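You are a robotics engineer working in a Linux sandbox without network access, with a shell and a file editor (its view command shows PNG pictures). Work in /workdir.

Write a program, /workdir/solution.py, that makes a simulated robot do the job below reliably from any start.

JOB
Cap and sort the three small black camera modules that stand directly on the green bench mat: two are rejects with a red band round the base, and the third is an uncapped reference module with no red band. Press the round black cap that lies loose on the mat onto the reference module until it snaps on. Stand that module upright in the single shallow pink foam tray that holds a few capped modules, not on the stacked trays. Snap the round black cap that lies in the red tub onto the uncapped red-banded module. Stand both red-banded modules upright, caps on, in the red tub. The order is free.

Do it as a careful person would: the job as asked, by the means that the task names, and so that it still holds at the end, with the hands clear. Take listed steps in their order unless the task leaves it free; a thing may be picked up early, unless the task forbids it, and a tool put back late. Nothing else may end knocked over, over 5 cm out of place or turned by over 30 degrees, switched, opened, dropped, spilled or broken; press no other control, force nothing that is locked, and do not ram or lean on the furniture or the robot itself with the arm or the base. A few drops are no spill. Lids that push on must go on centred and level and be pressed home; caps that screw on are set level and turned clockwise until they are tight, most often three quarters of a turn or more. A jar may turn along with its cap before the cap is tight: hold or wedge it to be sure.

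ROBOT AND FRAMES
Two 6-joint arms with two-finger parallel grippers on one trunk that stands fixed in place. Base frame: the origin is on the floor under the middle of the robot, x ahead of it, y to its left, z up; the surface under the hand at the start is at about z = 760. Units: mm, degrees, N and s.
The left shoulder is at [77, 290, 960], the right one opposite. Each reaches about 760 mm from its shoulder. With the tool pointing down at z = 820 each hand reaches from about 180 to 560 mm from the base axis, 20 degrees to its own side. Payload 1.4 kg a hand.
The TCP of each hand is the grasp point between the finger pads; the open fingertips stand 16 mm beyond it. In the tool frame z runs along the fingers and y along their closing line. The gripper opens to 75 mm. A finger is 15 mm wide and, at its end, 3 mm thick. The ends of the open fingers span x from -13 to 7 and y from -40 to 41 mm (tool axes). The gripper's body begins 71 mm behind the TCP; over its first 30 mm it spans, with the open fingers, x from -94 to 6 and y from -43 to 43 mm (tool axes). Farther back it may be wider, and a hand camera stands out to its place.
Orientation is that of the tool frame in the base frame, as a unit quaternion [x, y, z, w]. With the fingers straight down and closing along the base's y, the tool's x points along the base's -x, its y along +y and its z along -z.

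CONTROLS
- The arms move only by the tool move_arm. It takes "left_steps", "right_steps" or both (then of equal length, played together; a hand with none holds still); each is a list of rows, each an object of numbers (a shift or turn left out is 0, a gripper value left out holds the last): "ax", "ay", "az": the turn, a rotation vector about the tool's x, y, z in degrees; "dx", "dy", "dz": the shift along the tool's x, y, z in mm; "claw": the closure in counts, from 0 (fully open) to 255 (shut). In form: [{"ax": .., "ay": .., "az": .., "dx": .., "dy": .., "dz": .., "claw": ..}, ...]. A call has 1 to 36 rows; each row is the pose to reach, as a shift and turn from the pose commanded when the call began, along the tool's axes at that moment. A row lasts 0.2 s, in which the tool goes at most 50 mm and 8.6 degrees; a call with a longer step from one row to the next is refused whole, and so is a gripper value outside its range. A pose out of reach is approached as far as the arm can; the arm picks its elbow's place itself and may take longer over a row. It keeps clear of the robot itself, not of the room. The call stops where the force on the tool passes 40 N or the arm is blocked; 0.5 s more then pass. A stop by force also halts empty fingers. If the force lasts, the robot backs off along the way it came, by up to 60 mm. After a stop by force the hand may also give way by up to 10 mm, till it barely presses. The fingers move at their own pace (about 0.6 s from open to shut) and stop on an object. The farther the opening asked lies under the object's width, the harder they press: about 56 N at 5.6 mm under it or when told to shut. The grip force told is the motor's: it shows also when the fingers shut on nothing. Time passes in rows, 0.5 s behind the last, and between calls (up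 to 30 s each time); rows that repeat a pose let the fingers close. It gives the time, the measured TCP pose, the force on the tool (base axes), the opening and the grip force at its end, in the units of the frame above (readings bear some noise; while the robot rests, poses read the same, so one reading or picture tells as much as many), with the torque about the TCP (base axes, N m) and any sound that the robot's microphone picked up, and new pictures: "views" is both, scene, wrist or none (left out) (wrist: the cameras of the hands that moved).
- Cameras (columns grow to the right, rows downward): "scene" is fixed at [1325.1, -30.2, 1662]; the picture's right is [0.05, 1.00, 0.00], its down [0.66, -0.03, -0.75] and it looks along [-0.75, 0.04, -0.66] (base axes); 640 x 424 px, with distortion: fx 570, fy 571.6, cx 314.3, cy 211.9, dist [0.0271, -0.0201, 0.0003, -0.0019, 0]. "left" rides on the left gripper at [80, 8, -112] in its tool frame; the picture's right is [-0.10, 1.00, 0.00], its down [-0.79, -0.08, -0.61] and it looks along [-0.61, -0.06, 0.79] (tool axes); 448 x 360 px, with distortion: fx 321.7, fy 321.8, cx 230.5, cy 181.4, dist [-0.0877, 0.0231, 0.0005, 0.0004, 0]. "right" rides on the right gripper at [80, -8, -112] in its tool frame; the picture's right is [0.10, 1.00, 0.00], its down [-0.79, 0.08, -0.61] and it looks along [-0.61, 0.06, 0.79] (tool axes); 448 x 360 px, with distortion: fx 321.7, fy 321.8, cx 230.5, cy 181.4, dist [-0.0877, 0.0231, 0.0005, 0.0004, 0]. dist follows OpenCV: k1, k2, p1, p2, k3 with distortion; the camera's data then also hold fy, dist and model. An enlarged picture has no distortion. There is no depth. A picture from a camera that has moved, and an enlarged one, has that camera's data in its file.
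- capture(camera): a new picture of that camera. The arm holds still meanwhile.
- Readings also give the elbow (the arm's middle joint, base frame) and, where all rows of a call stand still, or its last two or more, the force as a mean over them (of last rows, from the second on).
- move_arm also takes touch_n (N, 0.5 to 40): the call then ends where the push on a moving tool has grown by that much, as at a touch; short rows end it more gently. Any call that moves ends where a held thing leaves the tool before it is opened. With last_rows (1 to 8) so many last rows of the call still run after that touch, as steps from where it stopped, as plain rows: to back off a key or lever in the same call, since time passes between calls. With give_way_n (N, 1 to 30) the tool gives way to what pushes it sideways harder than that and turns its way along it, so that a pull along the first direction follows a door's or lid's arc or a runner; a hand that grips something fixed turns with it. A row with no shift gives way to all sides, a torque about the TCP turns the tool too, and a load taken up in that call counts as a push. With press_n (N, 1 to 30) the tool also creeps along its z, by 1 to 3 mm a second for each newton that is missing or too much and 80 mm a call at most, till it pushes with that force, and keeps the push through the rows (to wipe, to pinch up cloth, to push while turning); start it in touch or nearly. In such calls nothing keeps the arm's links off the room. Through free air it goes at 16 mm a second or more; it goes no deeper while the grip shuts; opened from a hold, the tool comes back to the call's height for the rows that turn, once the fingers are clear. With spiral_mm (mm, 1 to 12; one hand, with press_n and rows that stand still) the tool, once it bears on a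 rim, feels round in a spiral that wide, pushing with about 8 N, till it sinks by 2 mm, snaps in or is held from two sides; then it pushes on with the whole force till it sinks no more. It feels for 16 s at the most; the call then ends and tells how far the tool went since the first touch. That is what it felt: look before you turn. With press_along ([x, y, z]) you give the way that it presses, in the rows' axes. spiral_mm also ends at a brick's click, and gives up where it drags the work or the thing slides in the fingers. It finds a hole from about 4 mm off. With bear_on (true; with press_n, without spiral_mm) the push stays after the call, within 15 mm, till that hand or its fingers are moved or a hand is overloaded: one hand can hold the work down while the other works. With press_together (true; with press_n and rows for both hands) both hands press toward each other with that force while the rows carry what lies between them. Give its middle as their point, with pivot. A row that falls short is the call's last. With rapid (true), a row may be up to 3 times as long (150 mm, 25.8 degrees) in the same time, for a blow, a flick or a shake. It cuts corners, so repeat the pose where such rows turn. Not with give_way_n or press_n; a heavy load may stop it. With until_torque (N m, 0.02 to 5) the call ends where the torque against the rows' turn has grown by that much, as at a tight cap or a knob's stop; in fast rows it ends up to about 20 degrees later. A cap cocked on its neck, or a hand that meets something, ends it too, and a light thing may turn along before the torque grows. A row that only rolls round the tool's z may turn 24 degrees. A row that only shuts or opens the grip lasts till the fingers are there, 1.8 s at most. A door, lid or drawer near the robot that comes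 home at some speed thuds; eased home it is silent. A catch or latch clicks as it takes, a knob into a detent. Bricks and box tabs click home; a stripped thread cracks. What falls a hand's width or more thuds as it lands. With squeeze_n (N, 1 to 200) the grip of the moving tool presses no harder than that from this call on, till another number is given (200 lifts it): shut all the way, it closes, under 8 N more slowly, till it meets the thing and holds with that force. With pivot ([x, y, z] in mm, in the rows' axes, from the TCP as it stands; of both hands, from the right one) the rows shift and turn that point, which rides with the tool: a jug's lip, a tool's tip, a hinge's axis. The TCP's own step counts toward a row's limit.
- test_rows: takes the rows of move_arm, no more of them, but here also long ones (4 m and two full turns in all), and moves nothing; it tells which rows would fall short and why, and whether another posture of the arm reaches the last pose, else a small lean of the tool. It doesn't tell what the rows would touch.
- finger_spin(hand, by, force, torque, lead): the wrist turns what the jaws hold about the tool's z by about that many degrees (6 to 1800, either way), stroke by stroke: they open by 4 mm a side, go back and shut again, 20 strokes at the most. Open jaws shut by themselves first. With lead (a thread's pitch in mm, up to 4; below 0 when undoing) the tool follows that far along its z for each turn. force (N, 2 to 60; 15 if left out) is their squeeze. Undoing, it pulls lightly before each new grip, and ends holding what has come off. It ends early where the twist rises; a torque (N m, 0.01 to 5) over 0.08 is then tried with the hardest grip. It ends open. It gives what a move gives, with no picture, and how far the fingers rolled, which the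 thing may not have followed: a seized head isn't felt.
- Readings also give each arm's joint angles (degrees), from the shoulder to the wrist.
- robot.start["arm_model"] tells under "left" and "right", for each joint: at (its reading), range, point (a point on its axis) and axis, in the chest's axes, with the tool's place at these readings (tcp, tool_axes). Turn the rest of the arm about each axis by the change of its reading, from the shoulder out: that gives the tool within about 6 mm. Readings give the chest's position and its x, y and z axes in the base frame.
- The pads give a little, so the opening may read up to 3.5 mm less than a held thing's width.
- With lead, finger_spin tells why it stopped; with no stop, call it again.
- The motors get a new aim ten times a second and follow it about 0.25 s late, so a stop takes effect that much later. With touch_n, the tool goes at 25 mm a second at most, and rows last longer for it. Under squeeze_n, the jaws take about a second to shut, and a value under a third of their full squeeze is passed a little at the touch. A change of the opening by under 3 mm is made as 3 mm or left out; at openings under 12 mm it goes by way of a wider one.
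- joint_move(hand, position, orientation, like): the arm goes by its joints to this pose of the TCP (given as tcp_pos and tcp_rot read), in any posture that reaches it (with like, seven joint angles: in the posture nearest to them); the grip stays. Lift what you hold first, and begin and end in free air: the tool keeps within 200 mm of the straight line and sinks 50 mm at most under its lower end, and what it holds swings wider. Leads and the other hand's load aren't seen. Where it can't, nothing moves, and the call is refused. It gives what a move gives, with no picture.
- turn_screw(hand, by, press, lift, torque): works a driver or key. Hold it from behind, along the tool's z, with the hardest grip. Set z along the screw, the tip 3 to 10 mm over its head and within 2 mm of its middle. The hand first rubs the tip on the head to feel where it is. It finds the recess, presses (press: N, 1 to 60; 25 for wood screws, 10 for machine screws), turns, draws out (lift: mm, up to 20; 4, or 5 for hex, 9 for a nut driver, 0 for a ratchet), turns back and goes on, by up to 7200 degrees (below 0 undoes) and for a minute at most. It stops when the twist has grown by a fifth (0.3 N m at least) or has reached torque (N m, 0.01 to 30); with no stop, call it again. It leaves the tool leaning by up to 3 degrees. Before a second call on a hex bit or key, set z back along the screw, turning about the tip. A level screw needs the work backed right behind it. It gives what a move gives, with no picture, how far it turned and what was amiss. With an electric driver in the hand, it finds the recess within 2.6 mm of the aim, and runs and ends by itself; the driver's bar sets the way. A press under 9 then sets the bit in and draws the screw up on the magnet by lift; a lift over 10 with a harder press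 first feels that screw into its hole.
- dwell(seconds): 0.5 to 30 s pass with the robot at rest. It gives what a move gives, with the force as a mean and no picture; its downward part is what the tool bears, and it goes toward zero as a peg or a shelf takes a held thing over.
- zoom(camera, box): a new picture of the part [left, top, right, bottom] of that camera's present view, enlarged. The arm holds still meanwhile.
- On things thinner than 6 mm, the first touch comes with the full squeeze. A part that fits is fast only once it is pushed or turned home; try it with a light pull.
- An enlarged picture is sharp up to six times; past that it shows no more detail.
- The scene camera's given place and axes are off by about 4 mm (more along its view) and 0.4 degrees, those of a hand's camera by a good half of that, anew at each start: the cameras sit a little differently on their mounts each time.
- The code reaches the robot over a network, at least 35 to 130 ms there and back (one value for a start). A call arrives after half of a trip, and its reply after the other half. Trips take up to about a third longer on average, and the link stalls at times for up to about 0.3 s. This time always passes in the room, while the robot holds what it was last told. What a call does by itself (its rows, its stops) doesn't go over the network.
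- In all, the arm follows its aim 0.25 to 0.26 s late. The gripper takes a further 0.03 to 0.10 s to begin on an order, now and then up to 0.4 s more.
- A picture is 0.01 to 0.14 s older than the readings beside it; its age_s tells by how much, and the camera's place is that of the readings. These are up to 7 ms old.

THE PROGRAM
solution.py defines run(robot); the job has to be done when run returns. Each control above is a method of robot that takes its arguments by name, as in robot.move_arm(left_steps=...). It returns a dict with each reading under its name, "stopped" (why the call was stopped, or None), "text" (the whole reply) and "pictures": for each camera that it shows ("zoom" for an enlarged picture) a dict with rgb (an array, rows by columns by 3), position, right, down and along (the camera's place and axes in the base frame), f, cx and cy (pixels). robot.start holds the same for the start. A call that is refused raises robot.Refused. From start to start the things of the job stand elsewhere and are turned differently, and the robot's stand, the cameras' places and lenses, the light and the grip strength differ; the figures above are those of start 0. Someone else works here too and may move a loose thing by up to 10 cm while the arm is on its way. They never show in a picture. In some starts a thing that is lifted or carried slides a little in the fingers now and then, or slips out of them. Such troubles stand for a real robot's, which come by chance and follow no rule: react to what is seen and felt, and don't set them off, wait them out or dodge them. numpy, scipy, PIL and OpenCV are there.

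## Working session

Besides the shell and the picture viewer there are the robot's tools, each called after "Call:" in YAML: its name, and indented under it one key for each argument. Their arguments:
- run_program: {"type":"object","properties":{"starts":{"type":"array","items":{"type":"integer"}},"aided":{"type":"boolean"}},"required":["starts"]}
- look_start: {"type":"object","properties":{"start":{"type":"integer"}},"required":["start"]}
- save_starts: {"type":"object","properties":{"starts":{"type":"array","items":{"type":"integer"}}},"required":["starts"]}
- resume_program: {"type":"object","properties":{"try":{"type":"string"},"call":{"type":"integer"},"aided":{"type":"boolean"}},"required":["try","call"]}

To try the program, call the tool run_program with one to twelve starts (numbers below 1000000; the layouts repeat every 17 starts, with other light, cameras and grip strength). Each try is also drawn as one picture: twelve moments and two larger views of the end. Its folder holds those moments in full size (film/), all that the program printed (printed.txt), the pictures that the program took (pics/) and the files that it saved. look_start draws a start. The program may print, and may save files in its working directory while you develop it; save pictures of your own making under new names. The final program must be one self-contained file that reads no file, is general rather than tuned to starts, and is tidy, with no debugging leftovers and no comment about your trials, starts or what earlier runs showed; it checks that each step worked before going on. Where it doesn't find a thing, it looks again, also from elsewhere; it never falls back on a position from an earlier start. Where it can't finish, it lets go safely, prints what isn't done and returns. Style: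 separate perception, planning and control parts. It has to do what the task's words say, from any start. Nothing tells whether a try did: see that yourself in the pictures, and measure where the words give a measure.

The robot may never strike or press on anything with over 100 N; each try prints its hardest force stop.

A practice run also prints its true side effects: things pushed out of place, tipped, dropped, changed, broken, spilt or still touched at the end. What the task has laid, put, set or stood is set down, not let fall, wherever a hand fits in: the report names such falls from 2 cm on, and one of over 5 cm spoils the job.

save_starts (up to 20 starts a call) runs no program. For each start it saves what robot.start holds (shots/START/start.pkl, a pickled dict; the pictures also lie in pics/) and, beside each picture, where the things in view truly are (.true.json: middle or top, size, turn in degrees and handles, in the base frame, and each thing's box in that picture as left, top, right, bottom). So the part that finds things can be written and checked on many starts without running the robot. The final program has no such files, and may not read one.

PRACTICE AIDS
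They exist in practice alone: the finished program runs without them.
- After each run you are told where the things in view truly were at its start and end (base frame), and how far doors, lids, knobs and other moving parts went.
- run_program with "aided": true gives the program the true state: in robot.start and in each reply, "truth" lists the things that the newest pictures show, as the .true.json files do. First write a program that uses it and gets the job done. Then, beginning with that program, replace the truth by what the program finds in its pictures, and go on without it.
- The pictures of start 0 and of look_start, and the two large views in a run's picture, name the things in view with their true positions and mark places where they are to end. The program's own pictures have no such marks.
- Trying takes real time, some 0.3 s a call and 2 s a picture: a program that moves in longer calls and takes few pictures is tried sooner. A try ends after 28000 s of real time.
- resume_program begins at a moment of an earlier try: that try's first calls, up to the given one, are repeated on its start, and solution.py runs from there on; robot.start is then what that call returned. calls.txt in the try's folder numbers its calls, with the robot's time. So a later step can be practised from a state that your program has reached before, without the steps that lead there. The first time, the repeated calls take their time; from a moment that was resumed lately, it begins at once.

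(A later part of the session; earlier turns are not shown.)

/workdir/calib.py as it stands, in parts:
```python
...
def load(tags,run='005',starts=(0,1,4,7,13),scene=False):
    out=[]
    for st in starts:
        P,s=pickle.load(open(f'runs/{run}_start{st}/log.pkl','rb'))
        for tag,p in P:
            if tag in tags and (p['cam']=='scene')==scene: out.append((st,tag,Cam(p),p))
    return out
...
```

```bash
cd /workdir && grep -c pop runs/013_start*/dbg.txt | paste -sd' '; cat > truth.py <<'E'
import pickle,sys,numpy as np
R=pickle.load(open(sys.argv[1]+'/rec.pkl','rb')); t0,t1=float(sys.argv[2]),float(sys.argv[3])
for r in R:
    if r[0]=='move' and t0<=r[3]['time_s']<=t1:
        d=r[3]; p=np.array(d[r[1]+'_tcp_pos']); T=d.get('truth') or []
        T=T['things'] if isinstance(T,dict) else T
        near=[t for t in T if 'centre' in t and 'tub' not in t['name'] and np.hypot(*(np.array(t['centre'][:2])-p[:2]))<float(sys.argv[4]) ]
        print(d['time_s'],p.round(1),d[r[1]+'_wrist_force'],d[r[1]+'_width'],[l for l in d['text'].split('\n') if 'heard' in l],[(t['name'][:5],[int(c) for c in t['centre']],int(t['yaw']),t['tilt']) for t in near])
E
python truth.py runs/013_start9 155 171 20; echo; python truth.py runs/013_start9 33 49 20; echo;  python truth.py runs/013_start12 41 49 20
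```

```text
runs/013_start1/dbg.txt:0 runs/013_start10/dbg.txt:0 runs/013_start11/dbg.txt:0 runs/013_start12/dbg.txt:3 runs/013_start2/dbg.txt:0 runs/013_start3/dbg.txt:0 runs/013_start4/dbg.txt:0 runs/013_start5/dbg.txt:0 runs/013_start6/dbg.txt:0 runs/013_start7/dbg.txt:0 runs/013_start8/dbg.txt:0 runs/013_start9/dbg.txt:1
155.6 [ 300.8 -148.5  787.9] [0.7, 1.9, 2.4] 24.1 ['heard: pop'] [('red-b', [299, -150, 770], -91, 0), ('round', [299, -150, 777], -91, 0)]
156.8 [ 300.3 -149.4  817.6] [-0.5, 0.8, -2.0] 24.1 [] [('red-b', [299, -151, 799], -91, 0), ('round', [299, -151, 806], -91, 0)]
158.1 [ 299.4 -149.5  834.5] [-0.3, 0.2, -4.2] 24.1 [] [('red-b', [298, -151, 816], -91, 0), ('round', [298, -151, 823], -91, 0)]
161.4 [ 293.6 -245.6  834.6] [5.4, 0.2, -0.7] 24.1 [] [('red-b', [293, -245, 818], -153, 1), ('round', [293, -246, 825], -153, 1)]
163.0 [ 321.6 -233.9  829.3] [-1.5, -1.5, 1.9] 24.1 [] [('red-b', [321, -235, 813], -153, 1), ('round', [321, -235, 820], -154, 1)]
164.9 [ 308.2 -238.8  803. ] [-0.4, 2.1, 1.6] 24.1 [] [('red-b', [307, -238, 787], -153, 1), ('round', [307, -239, 794], -153, 1)]
166.6 [ 308.5 -237.6  790.1] [1.3, 0.1, 4.7] 24.1 [] [('red-b', [308, -238, 774], -153, 0), ('round', [308, -239, 781], -153, 1)]
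167.3 [ 308.3 -238.1  790.5] [2.5, 0.4, -0.5] 24.1 [] [('red-b', [308, -238, 774], -153, 0), ('round', [308, -239, 781], -153, 1)]
169.0 [ 307.9 -238.2  790.6] [-0.6, 0.1, 1.4] 35.3 ['heard: snap'] [('red-b', [307, -236, 774], -152, 0), ('round', [305, -237, 781], -162, 0)]
170.2 [ 308.6 -238.1  820.5] [0.0, -0.4, -2.4] 35.3 [] [('red-b', [307, -236, 774], -152, 0), ('round', [305, -237, 781], -162, 0)]

33.9 [378.2 147.2 791.4] [-0.8, -0.3, 1.8] 23.0 [] [('refer', [378, 150, 770], 46, 0), ('round', [378, 149, 782], -65, 0)]
34.6 [377.7 148.2 787.8] [-2.5, 1.3, 3.2] 23.0 [] [('refer', [377, 149, 770], 45, 0), ('round', [377, 150, 778], -65, 0)]
35.6 [378.  148.1 787.8] [-3.4, 2.1, 2.8] 23.0 [] [('refer', [377, 149, 770], 45, 0), ('round', [377, 150, 778], -65, 0)]
36.5 [377.9 148.2 787.4] [-1.4, 1.2, 6.8] 23.0 [] [('refer', [377, 149, 770], 45, 0), ('round', [377, 150, 778], -65, 0)]
37.5 [377.7 148.2 787.1] [3.6, -0.7, 11.3] 23.0 [] [('refer', [377, 149, 770], 45, 0), ('round', [377, 150, 778], -65, 0)]
38.4 [377.4 147.7 786.9] [0.7, -0.3, 12.2] 23.0 [] [('refer', [377, 149, 770], 45, 0), ('round', [377, 150, 778], -65, 0)]
39.4 [378.1 148.9 786.4] [-0.9, 0.9, 14.0] 23.0 [] [('refer', [377, 149, 770], 45, 0), ('round', [377, 150, 778], -65, 0)]
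40.3 [377.6 147.8 785.3] [1.7, -1.1, 17.1] 23.0 [] [('refer', [377, 149, 770], 45, 0), ('round', [377, 149, 777], -65, 0)]
41.3 [377.7 148.3 785.3] [1.4, -1.6, 17.6] 23.0 [] [('refer', [377, 149, 770], 46, 0), ('round', [377, 149, 777], -65, 0)]
42.2 [377.5 147.9 784.8] [-1.6, 2.3, 21.9] 23.0 [] [('refer', [377, 149, 770], 45, 0), ('round', [377, 149, 777], -65, 0)]
43.2 [377.7 148.1 784.6] [-0.7, 1.1, 23.7] 23.0 [] [('refer', [377, 149, 770], 45, 0), ('round', [377, 149, 777], -65, 0)]
44.1 [377.6 147.8 784.4] [-1.0, 1.0, 25.2] 23.0 [] [('refer', [377, 149, 770], 45, 0), ('round', [377, 149, 777], -65, 0)]
45.1 [377.8 148.4 784.1] [-1.0, 0.3, 26.9] 23.0 [] [('refer', [377, 149, 770], 45, 0), ('round', [377, 149, 777], -65, 0)]
46.1 [375.1 149.  783. ] [2.7, -0.8, 28.9] 23.0 [] [('refer', [377, 149, 770], 45, 0), ('round', [377, 149, 777], -65, 1)]
47.2 [374.5 149.7 788. ] [-0.3, 0.5, -2.4] 23.0 ['heard: snap'] [('refer', [374, 151, 771], 46, 1), ('round', [374, 151, 778], -65, 0)]
48.4 [373.1 149.9 818.1] [-3.6, 2.2, -2.4] 23.0 [] [('refer', [373, 151, 801], 46, 1), ('round', [373, 151, 808], -65, 0)]

41.2 [323.6  89.  798.1] [-3.1, 3.4, 0.4] 24.5 [] [('refer', [327, 98, 770], -118, 0), ('round', [326, 98, 789], -110, 0)]
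42.2 [322.5  89.1 789.9] [0.9, -0.7, 2.5] 24.5 [] [('refer', [325, 98, 770], -119, 0), ('round', [325, 98, 781], -110, 0)]
43.0 [322.4  89.2 786.9] [0.9, -0.2, 4.8] 24.5 [] [('refer', [325, 98, 770], -119, 0), ('round', [325, 99, 778], -110, 0)]
43.9 [322.7  89.4 786.9] [1.6, -0.5, 5.5] 24.5 [] [('refer', [325, 98, 770], -119, 0), ('round', [325, 99, 778], -110, 0)]
44.9 [322.3  89.  786.5] [1.3, -0.8, 6.6] 24.5 [] [('refer', [325, 98, 770], -119, 0), ('round', [325, 99, 778], -110, 0)]
45.9 [322.5  89.4 785.6] [-0.9, 1.5, 8.6] 24.5 ['heard: snap'] [('refer', [325, 98, 770], -119, 0), ('round', [325, 98, 777], -110, 0)]
46.9 [322.1  90.3 787.9] [2.6, -2.2, 0.9] 24.5 ['heard: pop'] [('refer', [325, 99, 770], -119, 0), ('round', [324, 99, 778], -110, 0)]
48.0 [321.6  90.4 817.9] [0.4, -0.3, -2.6] 24.5 [] [('refer', [323, 100, 770], -119, 0), ('round', [324, 99, 808], -110, 0)]
```

```bash
cd /workdir && wc -l src/*.py && cat src/a_head.py && cat src/d_control.py
```

```text
   60 src/a_head.py
  326 src/b_survey.py
  279 src/b_vision.py
   65 src/c_chain.py
  130 src/c_plan.py
  165 src/d_control.py
  318 src/e_skills.py
  245 src/f_job.py
   64 src/x_exp1.py
   79 src/x_exp2.py
   23 src/x_map.py
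   36 src/z_debug.py
 1790 total
"""Cap two camera modules, then sort all three into the foam tray and the red tub.

Perception fits outline models of the parts to enlarged pictures, planning chooses
hands, postures and free places, control moves the soft arms, and the job part
strings the steps together and checks each of them.  Units: mm, degrees, N.
"""
import itertools
import math
from dataclasses import dataclass, replace

import cv2
import numpy as np
from scipy.spatial.transform import Rotation

UP = np.array([0.0, 0.0, 1.0])
MAT_Z = 760.0
CAP_HEIGHT = 11.0
CAP_SEAT = 10.6          # height of a seated cap's rim over the module's foot
TURRET_TOP = 19.4        # height of the rim of a cap that rests on the lens turret
TIP = 16.0               # the fingertips stand this far beyond the TCP
FULL_OPENING = 75.0
GOOD_FIT = 0.3           # share of an outline that lies on edges of a hand camera's picture


class Trouble(Exception):
    """A step did not work out; the job looks at the bench again and goes on from there."""


def unit(v):
    v = np.asarray(v, float)
    return v / np.maximum(np.linalg.norm(v, axis=-1, keepdims=True), 1e-12)


def turn(vector):
    """Rotation matrix of a rotation vector in radians."""
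    return cv2.Rodrigues(np.asarray(vector, float))[0]


def turn_vector(matrix):
    return Rotation.from_matrix(matrix).as_rotvec()


def turn_onto(a, b):
    """The smallest rotation that takes direction a to direction b."""
    return turn(unit(np.cross(a, b)) * math.radians(angle_between(a, b)))


def angle_between(a, b):
    return math.degrees(math.atan2(np.linalg.norm(np.cross(a, b)), np.dot(a, b)))


def heading(yaw):
    return np.array([math.cos(math.radians(yaw)), math.sin(math.radians(yaw)), 0.0])


def apart(a, b):
    """Distance in the plane of the bench."""
    return math.hypot(a[0] - b[0], a[1] - b[1])


# --------------------------------------------------------------------------------------
# Control
# --------------------------------------------------------------------------------------

class Arm:
    """One soft arm with its hand camera.

    Poses are those of the readings, turned about the TCP by the lean that the hand
    camera has measured, so that z is truly upright.
    """

    FRICTION = np.array([0.22, 0.66, 0.42, 0.27, 0.30, 0.36])   # degrees a joint trails its aim
    STIFFNESS = np.array([80.0, 80.0, 80.0, 10.0, 10.0, 10.0])  # N m per radian

    def __init__(self, robot, side):
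        self.robot, self.side = robot, side
        self.chain = Chain(robot.start, side)
        self.lens = View(robot.start["pictures"][side])
        self.lean = np.eye(3)
        self.mount = None                 # correction of the camera's place, tool axes
        self.offset = np.zeros(3)         # this arm's frame less the scene camera's
        self.load = None                  # the Thing in the fingers
        self.hold = None                  # its foot and axis, in the tool's axes
        self.trail = np.array([-self.FRICTION, self.FRICTION])
        self.read(robot.start)
        self.lens.eye = (self.lens.eye - self.tcp) @ self.read_tool
        self.lens.axes = self.read_tool.T @ self.lens.axes
        self.aim = self.tcp, self.read_tool
        self.anchored = True

    def read(self, reply):
        self.tcp = np.array(reply[self.side + "_tcp_pos"], float)
        self.read_tool = Rotation.from_quat(reply[self.side + "_tcp_rot"]).as_matrix()
        self.joints = np.array(reply[self.side + "_joint angles"], float)[Chain.JOINTS]
        self.force = np.array(reply[self.side + "_wrist_force"], float)
        self.opening = reply[self.side + "_width"]
        self.text = reply["text"]

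    @property
    def tool(self):
        return self.lean @ self.read_tool

    def row(self, position, rotation):
        """A pose (in the readings' frame) as a shift and turn from the commanded one."""
        origin, axes = self.aim
        values = np.r_[(position - origin) @ axes, np.degrees(turn_vector(axes.T @ rotation))]
        return dict(zip(("dx", "dy", "dz", "ax", "ay", "az"), map(float, values)))

    def keeps_clear(self, position, tool):
        """Whether the hand can come down to a pose, with some way to spare from the robot's body."""
        rows = [self.row(position + shift, self.lean.T @ tool) for shift in ([50, 0, 70], [-14, 0, -6])]
        return "the arm would meet" not in self.robot.test_rows(**{self.side + "_steps": rows})["text"]

    def send(self, poses, opening=None, **options):
        """Command a list of poses (in the readings' frame), one a row."""
        for first in range(0, len(poses), 36):
            claw = {} if opening is None else {"claw": round(255 * (1 - opening / FULL_OPENING))}
            rows = [{**self.row(*pose), **claw} for pose in poses[first:first + 36]]
            reply = self.robot.move_arm(**{self.side + "_steps": rows}, **options)
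            self.read(reply)
            self.aim = poses[first + len(rows) - 1]
            log_move(self, reply)  #DBG
            if reply["stopped"] or "out of reach" in reply["text"]:
                self.aim, self.anchored = (self.tcp, self.read_tool), False
                raise Trouble(f"the {self.side} arm stopped short: {reply['stopped'] or 'out of reach'}")

    def anchor(self):
        """In free air, make the commanded pose known again after a call that stopped short."""
        pose = self.tcp, self.read_tool
        self.read(self.robot.joint_move(
            hand=self.side, position=pose[0].tolist(),
            orientation=Rotation.from_matrix(pose[1]).as_quat().tolist()))
        self.aim, self.anchored = pose, True

    def follow(self, path, opening=None, free=True, force=None):
        """Follow a list of poses, one a row, leading each joint by what friction holds it back."""
        joints = self.chain.solve(self.tcp, self.read_tool, self.joints)[0]
        last_aim = self.chain.solve(*self.aim, joints)[0]
        lead = np.clip(last_aim - joints, *self.trail)
        run = np.zeros(6)
        poses = []
        for position, tool in path:
            goal, miss = self.chain.solve(position, self.lean.T @ tool, joints)
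            if miss > 1.0:
                raise Trouble(f"a pose is out of the {self.side} arm's reach")
            change, joints = goal - joints, goal
            lead = np.clip(lead + 6 * change, *self.trail)
            run = np.where(run * change < -1e-3, change, run + change)
            aim = goal + lead
            if force is not None:
                aim = aim + np.degrees(self.chain.torques(goal, force) / self.STIFFNESS)
            poses += self.chain.between(last_aim, aim)
            last_aim = aim
        self.send(poses, opening)
        if free and self.anchored:
            lag = last_aim - self.chain.solve(self.tcp, self.read_tool, self.joints)[0]
            for j in np.flatnonzero(np.abs(run) > 0.8):
                way = int(run[j] > 0)
                seen = np.clip(lag[j] * np.sign(run[j]), 0.0, 2.5 * self.FRICTION[j])
                self.trail[way, j] += 0.3 * (seen * np.sign(run[j]) - self.trail[way, j])
        log_follow(self, path[-1])  #DBG

    def move(self, *stops, speed=120.0, **options):
        """Go in straight lines through the stops, each a TCP position and a tool orientation."""
        path, (position, tool) = [], (self.tcp, self.tool)
        for goal, goal_tool in stops:
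            twist = turn_vector(goal_tool @ tool.T)
            rows = math.ceil(max(np.linalg.norm(goal - position) / (0.2 * speed),
                                 math.degrees(np.linalg.norm(twist)) / 5, 1))
            for share in np.arange(1, rows + 1) / rows:
                share -= 0.4 * math.sin(2 * math.pi * share) / (2 * math.pi)
                path.append((position + share * (goal - position), turn(share * twist) @ tool))
            position, tool = goal, goal_tool
        self.follow(path, **options)

    def grip(self, opening, **options):
        self.send([self.aim] * 5, opening, **options)

    def correct(self, view):
        """Put a hand camera's picture into this arm's upright frame."""
        eye = view.eye - self.tcp - (0 if self.mount is None else self.read_tool @ self.mount)
        view.eye, view.axes = self.tcp + self.lean @ eye, self.lean @ view.axes
        return view

    def capture(self):
        return self.correct(View(self.robot.capture(camera=self.side)["pictures"][self.side]))

    def look(self, point, radius):
        """An enlarged picture of what lies within radius of a point."""
        local = (point - self.tcp) @ self.tool + (0 if self.mount is None else self.mount)
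        return self.correct(enlarge(self.robot, self.side, self.lens, local, radius))

    def load_pose(self):
        """Where the foot of the held thing is, and how it points."""
        return self.tcp + self.tool @ self.hold[0], self.tool @ self.hold[1]

    @property
    def holds(self):
        """Whether the fingers stand as far apart as a cap or a module is wide."""
        return 15 < self.opening < 29

    @property
    def load_pitch(self):
        """The pitch of the fingers at which the held thing is upright."""
        return math.degrees(math.atan2(-self.hold[1][0], -self.hold[1][2]))

    def note_hold(self, fit):
        self.hold = (fit.foot - self.tcp) @ self.tool, fit.axis @ self.tool

    def pose_for(self, foot, tool):
        """The pose near an orientation that stands the held thing upright at a point."""
        tool = turn_onto(tool @ self.hold[1], UP) @ tool
        return foot - tool @ self.hold[0], tool

    def give(self):
        """How far (mm) the soft joints let the hand rise for each newton that pushes it up."""
        return 1000 * np.sum(self.chain.torques(self.joints, UP) ** 2 / self.STIFFNESS)

    def level_by(self, fit):
        """Learn the hand's lean from a part that stands upright; returns its foot after that."""
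        change = turn_onto(fit.axis, UP)
        self.lean = change @ self.lean
        return self.tcp + change @ (fit.foot - self.tcp)
```

```bash
cd /workdir && cat src/e_skills.py
```

```text
def ahead(tool):
    """The level direction in which the hand's camera looks."""
    return unit(np.cross(tool[:, 1], UP))


def parking_place(arm):
    return arm.chain.shoulder * [1, 1.1, 0] + [170, 0, MAT_Z + 170]


def is_parked(arm):
    return np.linalg.norm(arm.tcp - parking_place(arm)) < 15


def park(arm):
    """Lift the empty hand and take it aside, out of the scene camera's way."""
    home = parking_place(arm)
    if is_parked(arm):
        return
    stops = [(arm.tcp + UP * max(MAT_Z + 85 - arm.tcp[2], 0), arm.tool)]
    if reach(arm.chain, arm.tcp) > 400:
        inward = arm.chain.shoulder + 340 * heading(arm.chain.bearing(arm.tcp) - 15 * np.sign(home[1]))
        stops.append((np.r_[inward[:2], MAT_Z + 110], tool_axes(arm.chain.bearing(inward))))
    arm.move(*stops, (home, tool_axes(0)), speed=200)


def travel(arm, position, tool, boxes, **options):
    """Go to a pose over the bench, high enough to clear what stands on the way."""
    hanging = max(TIP, 0 if arm.load is None else arm.tcp[2] - arm.load_pose()[0][2])
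    level = MAT_Z + arm.offset[2] + hanging + carry_height(arm.tcp - arm.offset, position - arm.offset, boxes)
    if arm.tcp[2] < level - 4:
        arm.move((np.r_[arm.tcp[:2], level], arm.tool), speed=80)
    stops = [(np.r_[position[:2], max(level, position[2])], tool)]
    if position[2] < level - 1:
        stops.append((position, tool))
    arm.move(*stops, **options)


def held_cap(arm, thing):
    """The load that may hide a part of a thing."""
    return None if arm.load in (None, thing) else outline_of(arm.load, *arm.load_pose())


def glimpse(arm, thing, foot, axis=UP, **options):
    """A thing's pose, if the hand's camera shows it within some millimetres of foot."""
    view = arm.look(foot + axis * thing.height / 2, 26)
    return locate(view, thing, foot, axis, held_cap(arm, thing), **options)


def sight(arm, thing, foot):
    fit = glimpse(arm, thing, foot)
    if fit is None:
        raise Trouble("a thing is not where it was seen")
    return fit


def pick_out(arm, thing, foot, radius):
    """Find a thing within radius of a point with the hand's camera."""
    view = arm.look(foot + UP * thing.height / 2, radius + 20)
    keep("wide", view)  #DBG
    for place in likely_feet(view, thing, foot, radius, held_cap(arm, thing)):
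        fit = glimpse(arm, thing, place, by_band=thing.on_mat)
        if fit is not None and angle_between(fit.axis, UP) < 12:
            return fit
    raise Trouble("a thing is not where it was seen")


def check_hold(arm):
    """Make sure the load is still in the fingers; tells whether the picture shows how it sits there."""
    if not arm.holds:
        raise Trouble("the fingers have lost their load")
    foot, axis = arm.load_pose()
    pads = arm.tcp + 12 * arm.tool[:, 2]
    view = arm.look(foot + axis * arm.load.height / 2, 26)
    for angle in (0, 15, -15, 30, -30, 45, -45):
        swing = turn(math.radians(angle) * arm.tool[:, 1])
        fit = locate(view, arm.load, pads + swing @ (foot - pads), swing @ axis)
        if fit is not None:
            arm.note_hold(fit)
            note("   hold", *arm.hold, arm.opening)  #DBG
            return True
    return False


def calibrate(arm):
    """Learn the camera's true place on the hand from where it sees the fingertips."""
    view = arm.look(arm.tcp + 8 * arm.tool[:, 2], 30)
    shift, score = fit_fingers(view, arm.tcp, arm.tool, arm.opening)
    note("   fingers", shift, score, keep("fingers", view))  #DBG
    if score > 0.65:
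        arm.mount = shift


def adopt_offset(arm, offset):
    """Take over how the arm's frame lies to the scene camera's; a jump means that something was moved."""
    note("   offset", offset, "lean", np.degrees(turn_vector(arm.lean)))  #DBG
    jumped = arm.mount is not None and apart(offset, arm.offset) > 22
    arm.offset = (arm.offset + offset) / 2 if jumped else offset
    if jumped:
        raise Trouble("a thing has been moved")


def close_in(arm, thing, tool, boxes):
    """Come down over a thing, finding it anew on the way; returns its foot."""
    def stand_off(foot, height, beyond):
        if arm.load is None:
            return foot + UP * (TIP + height), tool
        return arm.pose_for(foot + UP * height + beyond * ahead(tool), tool)

    foot = thing.foot + arm.offset
    travel(arm, *stand_off(foot, 44 if arm.load else 62, 22), boxes, opening=None if arm.load else FULL_OPENING)
    foot = arm.level_by(pick_out(arm, thing, foot, 45))
    adopt_offset(arm, foot - thing.foot)
    if arm.load is None:
        arm.move(stand_off(foot, 42, 0), opening=GRASP_OPENING, speed=60)
        if arm.mount is None:
            arm.grip(GRASP_OPENING)
            calibrate(arm)
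    else:
        arm.move(stand_off(foot, 33, 11), speed=60)
    foot = arm.level_by(sight(arm, thing, foot))
    arm.offset = foot - thing.foot
    return foot


def take(arm, thing, foot, tool):
    """Lower the open fingers round a thing, grip it and lift it."""
    drift = np.zeros(3)
    for attempt in range(5):
        goal = grasp_point(thing, foot, tool) - drift
        arm.move((goal + 12 * UP, tool), (goal, tool), speed=40, free=False)
        fit = sight(arm, thing, foot)
        foot = fit.foot
        miss = arm.tcp - grasp_point(thing, foot, tool)
        note("   grasp miss", miss @ tool)  #DBG
        if np.all(np.abs(miss @ tool) < np.array([1.8, 3.5, 1.1]) * (1 + 0.2 * attempt)):
            break
        drift += 0.7 * (arm.tcp - goal - drift)
    else:
        raise Trouble("the fingers do not get round a thing")
    arm.note_hold(fit)
    arm.load = thing
    arm.grip(0)
    arm.hold[0][1] = 0.0
    arm.move((arm.tcp + 30 * UP, arm.tool), speed=60)
    check_hold(arm)


def lower_until_borne(arm, position, tool):
    """Go down to a pose, and on in small steps until the hand stays behind its aim."""
    margin = np.clip(2.0 * arm.give(), 4.5, 10)
    for depth in margin + np.arange(0, 30, 3):
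        arm.move((position - depth * UP, tool), speed=25, free=False)
        if arm.tcp[2] - (position[2] - depth) > 0.85 * margin:
            return
    raise Trouble("the load finds no ground")


def release(arm, opening=RELEASE_OPENING):
    """Take the push off, open the fingers and draw them straight up."""
    arm.follow([(arm.tcp + 0.3 * UP, arm.tool)], free=False)
    arm.grip(opening)
    arm.load = None
    arm.move((arm.tcp + 30 * UP, arm.tool), speed=50)


def set_down(arm, spot, tool, boxes, clearance=20.0):
    """Stand the held thing on a spot, if it is bare that far round; returns the thing as it then stands."""
    on_mat, spot = spot[2] < MAT_Z + 1, spot + arm.offset
    high = UP * (MAT_Z + 44 + arm.offset[2] - spot[2])
    travel(arm, *arm.pose_for(spot + high + max(15 - arm.load_pitch, 0) * ahead(tool), tool), boxes)
    if not is_bare(arm.look(spot, 45), spot, on_mat, clearance):
        return None
    check_hold(arm)
    arm.move(arm.pose_for(spot + high - 2 * UP, tool), arm.pose_for(spot + 12 * UP, tool), speed=50)
    check_hold(arm)
    lower_until_borne(arm, *arm.pose_for(spot, tool))
    thing, (foot, axis) = arm.load, arm.load_pose()
    note("   down at", foot - spot, np.degrees(axis[:2]))  #DBG
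    release(arm)
    fit = sight(arm, thing, foot)
    if angle_between(fit.axis, UP) > 8:
        raise Trouble("a thing does not stand upright")
    return replace(thing, foot=np.r_[fit.foot[:2], spot[2]] - arm.offset)


def put_down_here(arm):
    """Lower a load onto what lies below it, and let go."""
    if arm.load is not None and arm.holds:
        foot = np.r_[arm.load_pose()[0][:2], MAT_Z + arm.offset[2] + TRAY.floor]
        lower_until_borne(arm, *arm.pose_for(foot, arm.tool))
        release(arm)


def measure_pair(arm, foot):
    """See the held cap and the module under it in one picture; returns the module's foot."""
    rim, axis = arm.load_pose()
    view = arm.look((rim + foot) / 2 + 5 * UP, 24)
    cap = fit_part(view, Fit(CAP, rim, axis), 5)
    module = fit_part(view, Fit(MODULE, foot, UP), 4, behind=cap, axis_error=0.1)
    note("   pair", (cap.foot - module.foot) @ np.c_[ahead(arm.tool), np.cross(UP, ahead(arm.tool)), UP], "moved", module.foot - foot, "tilt", np.degrees(cap.axis[:2]), cap.score, module.score, keep("pair", view, a=cap, b=module))  #DBG
    if cap.score < GOOD_FIT:
        raise Trouble("the cap has turned in the fingers")
    arm.note_hold(cap)
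    if module.score > 0.36 and abs(module.foot[2] - foot[2]) < 2.0:
        return view.at_height(module.foot, (module.foot[2] + foot[2]) / 2)
    return None


def slip_cap_over(arm, module, foot, tool):
    """Get the held cap over the lens turret, which it clears by well under a millimetre.

    The joints stick and slip by more than that, so the hand comes in the same way again
    and again, aims off by its mean error, and touches down lightly only when it is on target.
    """
    def mean(errors):
        return sum(errors[-6:]) * np.array([1, 1, 0]) / (len(errors[-6:]) + 0.5)

    arrivals, slides, patience = [], [], 0
    run_up = 15 * UP - 8 * ahead(tool) + 10 * np.cross(UP, ahead(tool))
    for _ in range(70):
        target, axes = arm.pose_for(foot + TURRET_TOP * UP, tool)
        aim = target + 4 * UP - mean(slides) - mean(arrivals)
        arm.move((np.r_[arm.tcp[:2], aim[2] + 5], axes), (aim + run_up, axes), (aim, axes), speed=40, free=False)
        wanted, hover = aim + mean(arrivals), arm.tcp
        arrivals.append(hover - aim)
        if len(arrivals) == 1:
            seen = measure_pair(arm, foot)
            foot = foot if seen is None else seen
            continue
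        patience += 1
        if apart(hover, wanted) > 0.5 + 0.15 * patience:
            continue
        patience = 0
        below = np.r_[hover[:2], target[2] - np.clip(2.0 * arm.give(), 4, 8)]
        arm.move((below, arm.tool), speed=30, free=False)
        slides.append(arm.tcp - hover)
        note("   touch", (arm.tcp - target) @ np.c_[ahead(tool), np.cross(UP, ahead(tool)), UP], "n", len(arrivals), len(slides))  #DBG
        if arm.tcp[2] < target[2] - 1:
            arm.move((np.r_[arm.tcp[:2], min(below[2], arm.tcp[2]) - 3], arm.tool), speed=30, free=False)
            if arm.tcp[2] < target[2] - 3.2:
                return foot
        seen = measure_pair(arm, foot)
        if seen is None:
            arm.move((arm.tcp + 14 * UP, axes), arm.pose_for(foot + 33 * UP + 11 * ahead(tool), tool), speed=40)
            seen = sight(arm, module, foot).foot
        foot = seen
    raise Trouble("the cap does not find its seat")


def press_home(arm, foot, tool):
    """Push the cap straight down, harder step by step, until it snaps."""
    position, axes = arm.pose_for(np.r_[arm.load_pose()[0][:2], foot[2] + CAP_SEAT - 1], tool)
    for force in np.r_[1, np.arange(4, 35, 3)]:
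        arm.follow([(position, axes)] * 2, free=False, force=-force * UP)
        note("   press", force, arm.load_pose()[0] - foot, arm.force)  #DBG
        if "snap" in arm.text or "click" in arm.text:
            break
        if force > 3 and not -6 < arm.load_pose()[0][2] - foot[2] - CAP_SEAT < 5:
            break
    arm.follow([(position + UP, axes)] * 2, free=False)


def put_cap_on(arm, module, tool, boxes):
    """Snap the held cap onto a module; the hand ends holding the capped module in the air."""
    capped = replace(module, has_cap=True)
    for _ in range(3):
        foot = close_in(arm, module, tool, boxes)
        if not check_hold(arm):
            raise Trouble("the cap has turned in the fingers")
        press_home(arm, slip_cap_over(arm, module, foot, tool), tool)
        arm.move((arm.tcp + 30 * UP, arm.tool), speed=50)
        rim, axis = arm.load_pose()
        fit = locate(arm.look(rim, 28), capped, rim - CAP_SEAT * axis, axis, by_band=True)
        if fit is not None:
            arm.load = capped
            arm.note_hold(fit)
            return
    raise Trouble("the cap does not snap on")


def see_tub(arm, tub):
    """Find the tub under the hand's camera, and refer the arm's frame to it."""
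    view, foot = arm.capture(), tub.foot + arm.offset
    seen = find_box(view, TUB, foot - [40, 40, 0], foot + [40, 40, 0], tub.yaw + np.arange(-30, 31, 10))
    seen = max((find_box(view, TUB, seen.foot + [-5, -5, z], seen.foot + [5, 5, z], [seen.yaw])
                for z in (-6, -3, 0, 3, 6, 9)), key=lambda box: box.score)
    note("   tub", seen.foot - foot, seen.yaw - tub.yaw, seen.score, keep("tub", view, box=seen.corners()))  #DBG
    if seen.score < 0.35 or abs(seen.yaw - tub.yaw) > 12:
        raise Trouble("the tub is not where it was seen")
    adopt_offset(arm, seen.foot - tub.foot + UP)
    tub.yaw = seen.yaw


def look_round(arm, point, bench):
    """The things near a point, on the mat or in the container there, as the hand's camera sees them."""
    box = bench.box_at(point)
    if box is bench.tub:
        point = box.foot
    position, tool = lookout(arm.chain, point)
    travel(arm, position + arm.offset, tool, bench.boxes, opening=FULL_OPENING)
    if box is bench.tub:
        see_tub(arm, box)
    tub, tray = (replace(each, foot=each.foot + arm.offset) for each in (bench.tub, bench.tray))
    inside = None if box is None else tub if box is bench.tub else tray
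    middle = np.r_[point[:2], MAT_Z + (box.floor if box else 0)] + arm.offset
    view = arm.look(middle, 85)
    keep("round", view)  #DBG
    things = []
    for blob in find_blobs(view, middle[2], (tub, tray), inside):
        if apart(blob, middle) < 110 and all(apart(blob, thing.foot) > 16 for thing in things):
            close = arm.look(blob + 7 * UP, 32)
            thing = identify(close, blob, axis_error=3.0) if box is None else identify_inside(close, blob, box)
            if all(apart(thing.foot, other.foot) > 12 for other in things):
                things.append(thing)
    note("   round", point, [(t.foot.round().tolist(), t.kind) for t in things])  #DBG
    return [replace(thing, foot=thing.foot - arm.offset) for thing in things]
```

```bash
cd /workdir && cat src/f_job.py src/z_debug.py
```

```text
# --------------------------------------------------------------------------------------
# The job
# --------------------------------------------------------------------------------------

class Job:
    """Looks at the bench, does the next thing that is left to do, and looks again."""

    def __init__(self, robot):
        self.robot = robot
        self.arms = [Arm(robot, "left"), Arm(robot, "right")]
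        self.bench = None
        self.in_tub = None        # what a hand's camera has seen in the tub, while that holds
        self.in_tray = None       # the reference module, where it was stood in the tray
        self.last_place = None    # where a load was when a step went wrong

    # Looking

    def survey(self):
        last, self.bench = self.bench, Bench(self.robot)
        tub = self.bench.tub
        if last is None or apart(last.tub.foot, tub.foot) > 8 or abs((last.tub.yaw - tub.yaw + 90) % 180 - 90) > 9:
            self.in_tub = None
        self.bench.things += self.in_tub or []

    def look_closer(self, point):
        """Have a hand's camera add to the survey round a point."""
        seen = look_round(self.use(self.handiest(point)), point, self.bench)
        stale = [thing for thing in self.bench.things if any(apart(thing.foot, new.foot) < 20 for new in seen)]
        if self.bench.box_at(point) is self.bench.tub:
            stale, self.in_tub = self.in_tub or [], seen
        self.bench.things = [thing for thing in self.bench.things if thing not in stale] + seen

    def seek(self, *kinds, wanted=lambda thing: True):
        """A thing of one of these kinds; where the survey has none, the hands' cameras search."""
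        places = [thing.foot for thing in self.bench.find(None)]
        places += [] if self.last_place is None else [self.last_place]
        places += [np.array([x, y, MAT_Z]) for y in (-330, -200, -70, 70, 200) for x in (270, 400)]
        for place in places + [self.bench.tub.foot, None]:
            for thing in filter(wanted, self.bench.find(*kinds)):
                return thing
            if place is not None:
                self.look_closer(place)
        raise Trouble("a thing is nowhere to be found")

    # Choosing hands and postures

    def handiest(self, *points):
        return min(self.arms, key=lambda arm: awkwardness(arm.chain, *points))

    def use(self, arm):
        """Take the other arm out of this one's way."""
        park(self.arms[arm is self.arms[0]])
        return arm

    def tool_at(self, arm, thing, pitch, opening=GRASP_OPENING):
        """The best orientation in which an arm gets at a thing, or None."""
        if strain(arm.chain, thing.foot, pitch) < 85:
            for tcp, tool in grasp_options(arm.chain, thing, pitch, opening, self.bench):
                if arm.keeps_clear(tcp + arm.offset, tool):
                    return tool
        return None

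    # Moving things

    def pick(self, arm, thing, tool):
        foot = close_in(self.use(arm), thing, tool, self.bench.boxes)
        if self.bench.box_at(thing.foot) is self.bench.tub:
            self.in_tub = None
        take(arm, thing, foot, tool)
        self.bench.things.remove(thing)

    def put(self, arm, spots, clearance=20.0):
        """Stand the load on the first of the spots that the arm reaches and finds bare."""
        for spot in spots:
            tool = self.tool_at(arm, replace(arm.load, foot=spot), arm.load_pitch, RELEASE_OPENING)
            if tool is None:
                continue
            if self.bench.box_at(spot) is self.bench.tub:
                middle = self.bench.tub.foot + arm.offset + 46 * UP - 5 * ahead(tool)
                travel(arm, *arm.pose_for(middle, tool), self.bench.boxes)
                see_tub(arm, self.bench.tub)
            thing = set_down(arm, spot, tool, self.bench.boxes, clearance)
            if thing is not None:
                return thing
        raise Trouble("there is no free place")

    def put_on_mat(self, arm, taker, pitch=0.0):
        """Stand the load where the taker gets at it well with its fingers so pitched."""
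        spots = mat_spots(self.bench, arm.tcp - arm.offset, lambda spot: (
            4 * strain(arm.chain, spot, arm.load_pitch) + 2 * strain(taker.chain, spot, pitch)
            + 0.3 * max(reach(taker.chain, spot) - 380 - 3 * pitch, 0)))
        spots.sort(key=lambda spot: self.tool_at(taker, replace(arm.load, foot=spot), pitch) is None)
        self.put(arm, spots)

    def bring_near(self, thing, taker, pitch=0.0):
        """Have whichever arm gets at a thing stand it where the taker does."""
        for arm in sorted(self.arms, key=lambda arm: awkwardness(arm.chain, thing.foot)):
            for lean in (least_pitch(arm.chain, thing.foot), -15.0, -28.0):
                tool = self.tool_at(arm, thing, lean)
                if tool is not None:
                    self.pick(arm, thing, tool)
                    self.put_on_mat(arm, taker, pitch)
                    return
        raise Trouble("no arm gets at a thing")

    def join(self, cap, module):
        """Snap a cap onto a module and return the arm that holds it, or first bring one of them near."""
        arm = self.handiest(cap.foot, module.foot)
        if reach(arm.chain, cap.foot) > HANDY_REACH:
            arm = self.handiest(cap.foot)
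        pitch = least_pitch(arm.chain, cap.foot, module.foot)
        tools = [reach(arm.chain, thing.foot) <= HANDY_REACH and self.tool_at(arm, thing, pitch, opening)
                 for thing, opening in ((cap, GRASP_OPENING), (module, RELEASE_OPENING))]
        for thing, tool in zip((module, cap), tools[::-1]):
            if tool is None or tool is False:
                self.bring_near(thing, arm)
                return None
        self.pick(arm, cap, tools[0])
        put_cap_on(arm, module, tools[1], self.bench.boxes)
        self.bench.things.remove(module)
        return arm

    # The steps

    def reference_step(self):
        """The next step toward the capped reference module in the tray; tells if it is there."""
        if self.in_tray is not None:
            if self.bench.shows(self.robot, self.in_tray):
                return True
            self.look_closer(self.in_tray.foot)
            if any(apart(seen.foot, self.in_tray.foot) < 30 for seen in self.bench.find(CAPPED_REFERENCE)):
                return True
            self.last_place, self.in_tray = self.in_tray.foot, None
        tray = self.bench.tray
        taker = min(self.arms, key=lambda arm: reach(arm.chain, tray.foot))
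        module = self.seek(BARE_REFERENCE, CAPPED_REFERENCE)
        if not module.has_cap:
            arm = self.join(self.seek(LOOSE_CAP, wanted=lambda cap: cap.on_mat), module)
            if arm is not None:
                self.put_on_mat(arm, taker, TRAY_PITCH)
            return False
        tool = self.tool_at(taker, module, TRAY_PITCH) if reach(taker.chain, module.foot) > 350 else None
        if tool is None:
            self.bring_near(module, taker, TRAY_PITCH)
        else:
            self.pick(taker, module, tool)
            self.in_tray = self.put(taker, tray_spots(taker.chain, tray))
        return False

    def stand_in_tub(self, arm):
        self.in_tub = None
        self.put(arm, tub_spots(arm.chain, arm.load, arm.load_pitch, self.bench), clearance=14.0)

    def reject_step(self):
        """The next step toward both capped rejects in the tub; tells if they are there."""
        tub = self.bench.tub
        taker = self.handiest(tub.foot)
        if self.in_tub is None:
            self.look_closer(tub.foot)
        if sum(thing.kind == CAPPED_REJECT for thing in self.in_tub) == 2:
            return True
        caps = [thing for thing in self.in_tub if thing.kind == LOOSE_CAP]
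        if caps or self.bench.find(BARE_REJECT):
            arm = self.join((caps or [self.seek(LOOSE_CAP)])[0], self.seek(BARE_REJECT))
            if arm is taker:
                self.stand_in_tub(arm)
            elif arm is not None:
                self.put_on_mat(arm, taker)
            return False
        module = self.seek(CAPPED_REJECT, BARE_REJECT, wanted=lambda thing: thing not in self.in_tub)
        if not module.has_cap:
            self.join(self.seek(LOOSE_CAP), module)
            return False
        pitch = least_pitch(taker.chain, module.foot, tub.foot)
        tool = self.tool_at(taker, module, pitch) if reach(taker.chain, module.foot) <= HANDY_REACH else None
        if tool is None:
            self.bring_near(module, taker)
        else:
            self.pick(taker, module, tool)
            self.stand_in_tub(taker)
        return False

    def clear_hands(self):
        """Put down what a hand still holds, and take both hands aside."""
        for arm in sorted(self.arms, key=lambda arm: arm.load is None):
            if not arm.holds:
                arm.load = None
            if not arm.anchored:
                arm.move((arm.tcp + UP * np.clip(MAT_Z + 60 - arm.tcp[2], 0, 25), arm.tool), speed=50)
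                arm.anchor()
            if arm.load is not None:
                self.put_on_mat(arm, arm, arm.load_pitch)
            park(arm)

    def work_at(self, step):
        """Repeat a step until it tells that its part of the job is done."""
        setbacks = 0
        for _ in range(20):
            try:
                self.clear_hands()
                self.survey()
                if step():
                    return True
            except (Trouble, self.robot.Refused) as trouble:
                print(f"Setback: {trouble}")
                note("SETBACK", trouble)  #DBG
                self.note_setback()
                setbacks += 1
                if setbacks == 7:
                    break
        return False

    def note_setback(self):
        for arm in self.arms:
            if arm.hold is not None and self.bench is not None and not is_parked(arm):
                self.last_place = arm.load_pose()[0] - arm.offset
                if self.bench.tub.outside(self.last_place) < 40:
                    self.in_tub = None

    def let_go(self):
        """End with empty hands, clear of everything, whatever has gone wrong."""
        for arm in self.arms:
            for action in (put_down_here, park):
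                try:
                    if not arm.anchored:
                        arm.anchor()
                    action(arm)
                except (Trouble, self.robot.Refused) as trouble:
                    print(f"Setback: {trouble}")

    def run(self):
        reference_done = self.work_at(self.reference_step)
        rejects_done = self.work_at(self.reject_step)
        reference_done = reference_done and self.work_at(self.reference_step)
        self.let_go()
        if not reference_done:
            print("Not done: the reference module does not stand capped in the foam tray.")
        if not rejects_done:
            print("Not done: the two rejects do not both stand capped in the red tub.")
        if reference_done and rejects_done:
            print("Done: the reference module stands in the foam tray and both rejects in the red tub.")


def run(robot):
    Job(robot).run()
import pickle
np.set_printoptions(suppress=True, precision=2, linewidth=200)
_LOG = open("dbg.txt", "w", buffering=1)
_REC = []
def note(*a):
    print(*[round(float(x), 2) if isinstance(x, (float, np.floating)) else x for x in a], file=_LOG)
def log_move(arm, reply):
    extra = [l for l in reply["text"].split("\n") if not l.startswith(("left_", "right_", "chest", "time_s")) and "joints allow" not in l]
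    if extra or reply["stopped"]:
        note("   !!", reply["time_s"], extra, reply["stopped"])
    _REC.append(("move", arm.side, arm.aim, {k: v for k, v in reply.items() if k != "pictures"}))
    arm.time = reply["time_s"]
def log_follow(arm, goal):
    note("    mv", arm.side[0], arm.time, goal[0].round(1), "err", (arm.tcp - goal[0]).round(1), np.degrees(turn_vector(arm.tool @ goal[1].T)).round(1), "F", arm.force, "w", arm.opening)
def keep(tag, view, **kw):
    v = View.__new__(View); v.__dict__.update(view.__dict__); v._tones = {}
    kw = {k: (dict(shape="CAP" if x.shape is CAP else "MODULE", foot=x.foot, axis=x.axis, score=x.score) if isinstance(x, Fit) else x) for k, x in kw.items()}
    _REC.append(("view", tag, dict(v.__dict__), kw))
    return len(_REC) - 1
def truth_things(s):
    T = s['truth']; out = {}
    caps = [t for t in T if t['name'] == 'round cap']
    for t in T:
        c = t.get('centre')
        if t['name'] == 'reference module': out['ref'] = np.r_[c[:2], 760.]
        if t['name'].startswith('red-banded'):
            out['ngcap' if any(apart(x['centre'], c) < 3 for x in caps) else 'ng'] = np.r_[c[:2], 760.]
        if t['name'] == 'round cap' and c[2] < 768: out['cap'] = np.r_[c[:2], 760.]
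        if t['name'] == 'round cap' and 768 < c[2] < 772: out['tubcap'] = np.r_[c[:2], 764.]
    return out
_run = run
def run(robot):
    try:
        _run(robot)
    finally:
        pickle.dump(_REC, open("rec.pkl", "wb"))
```

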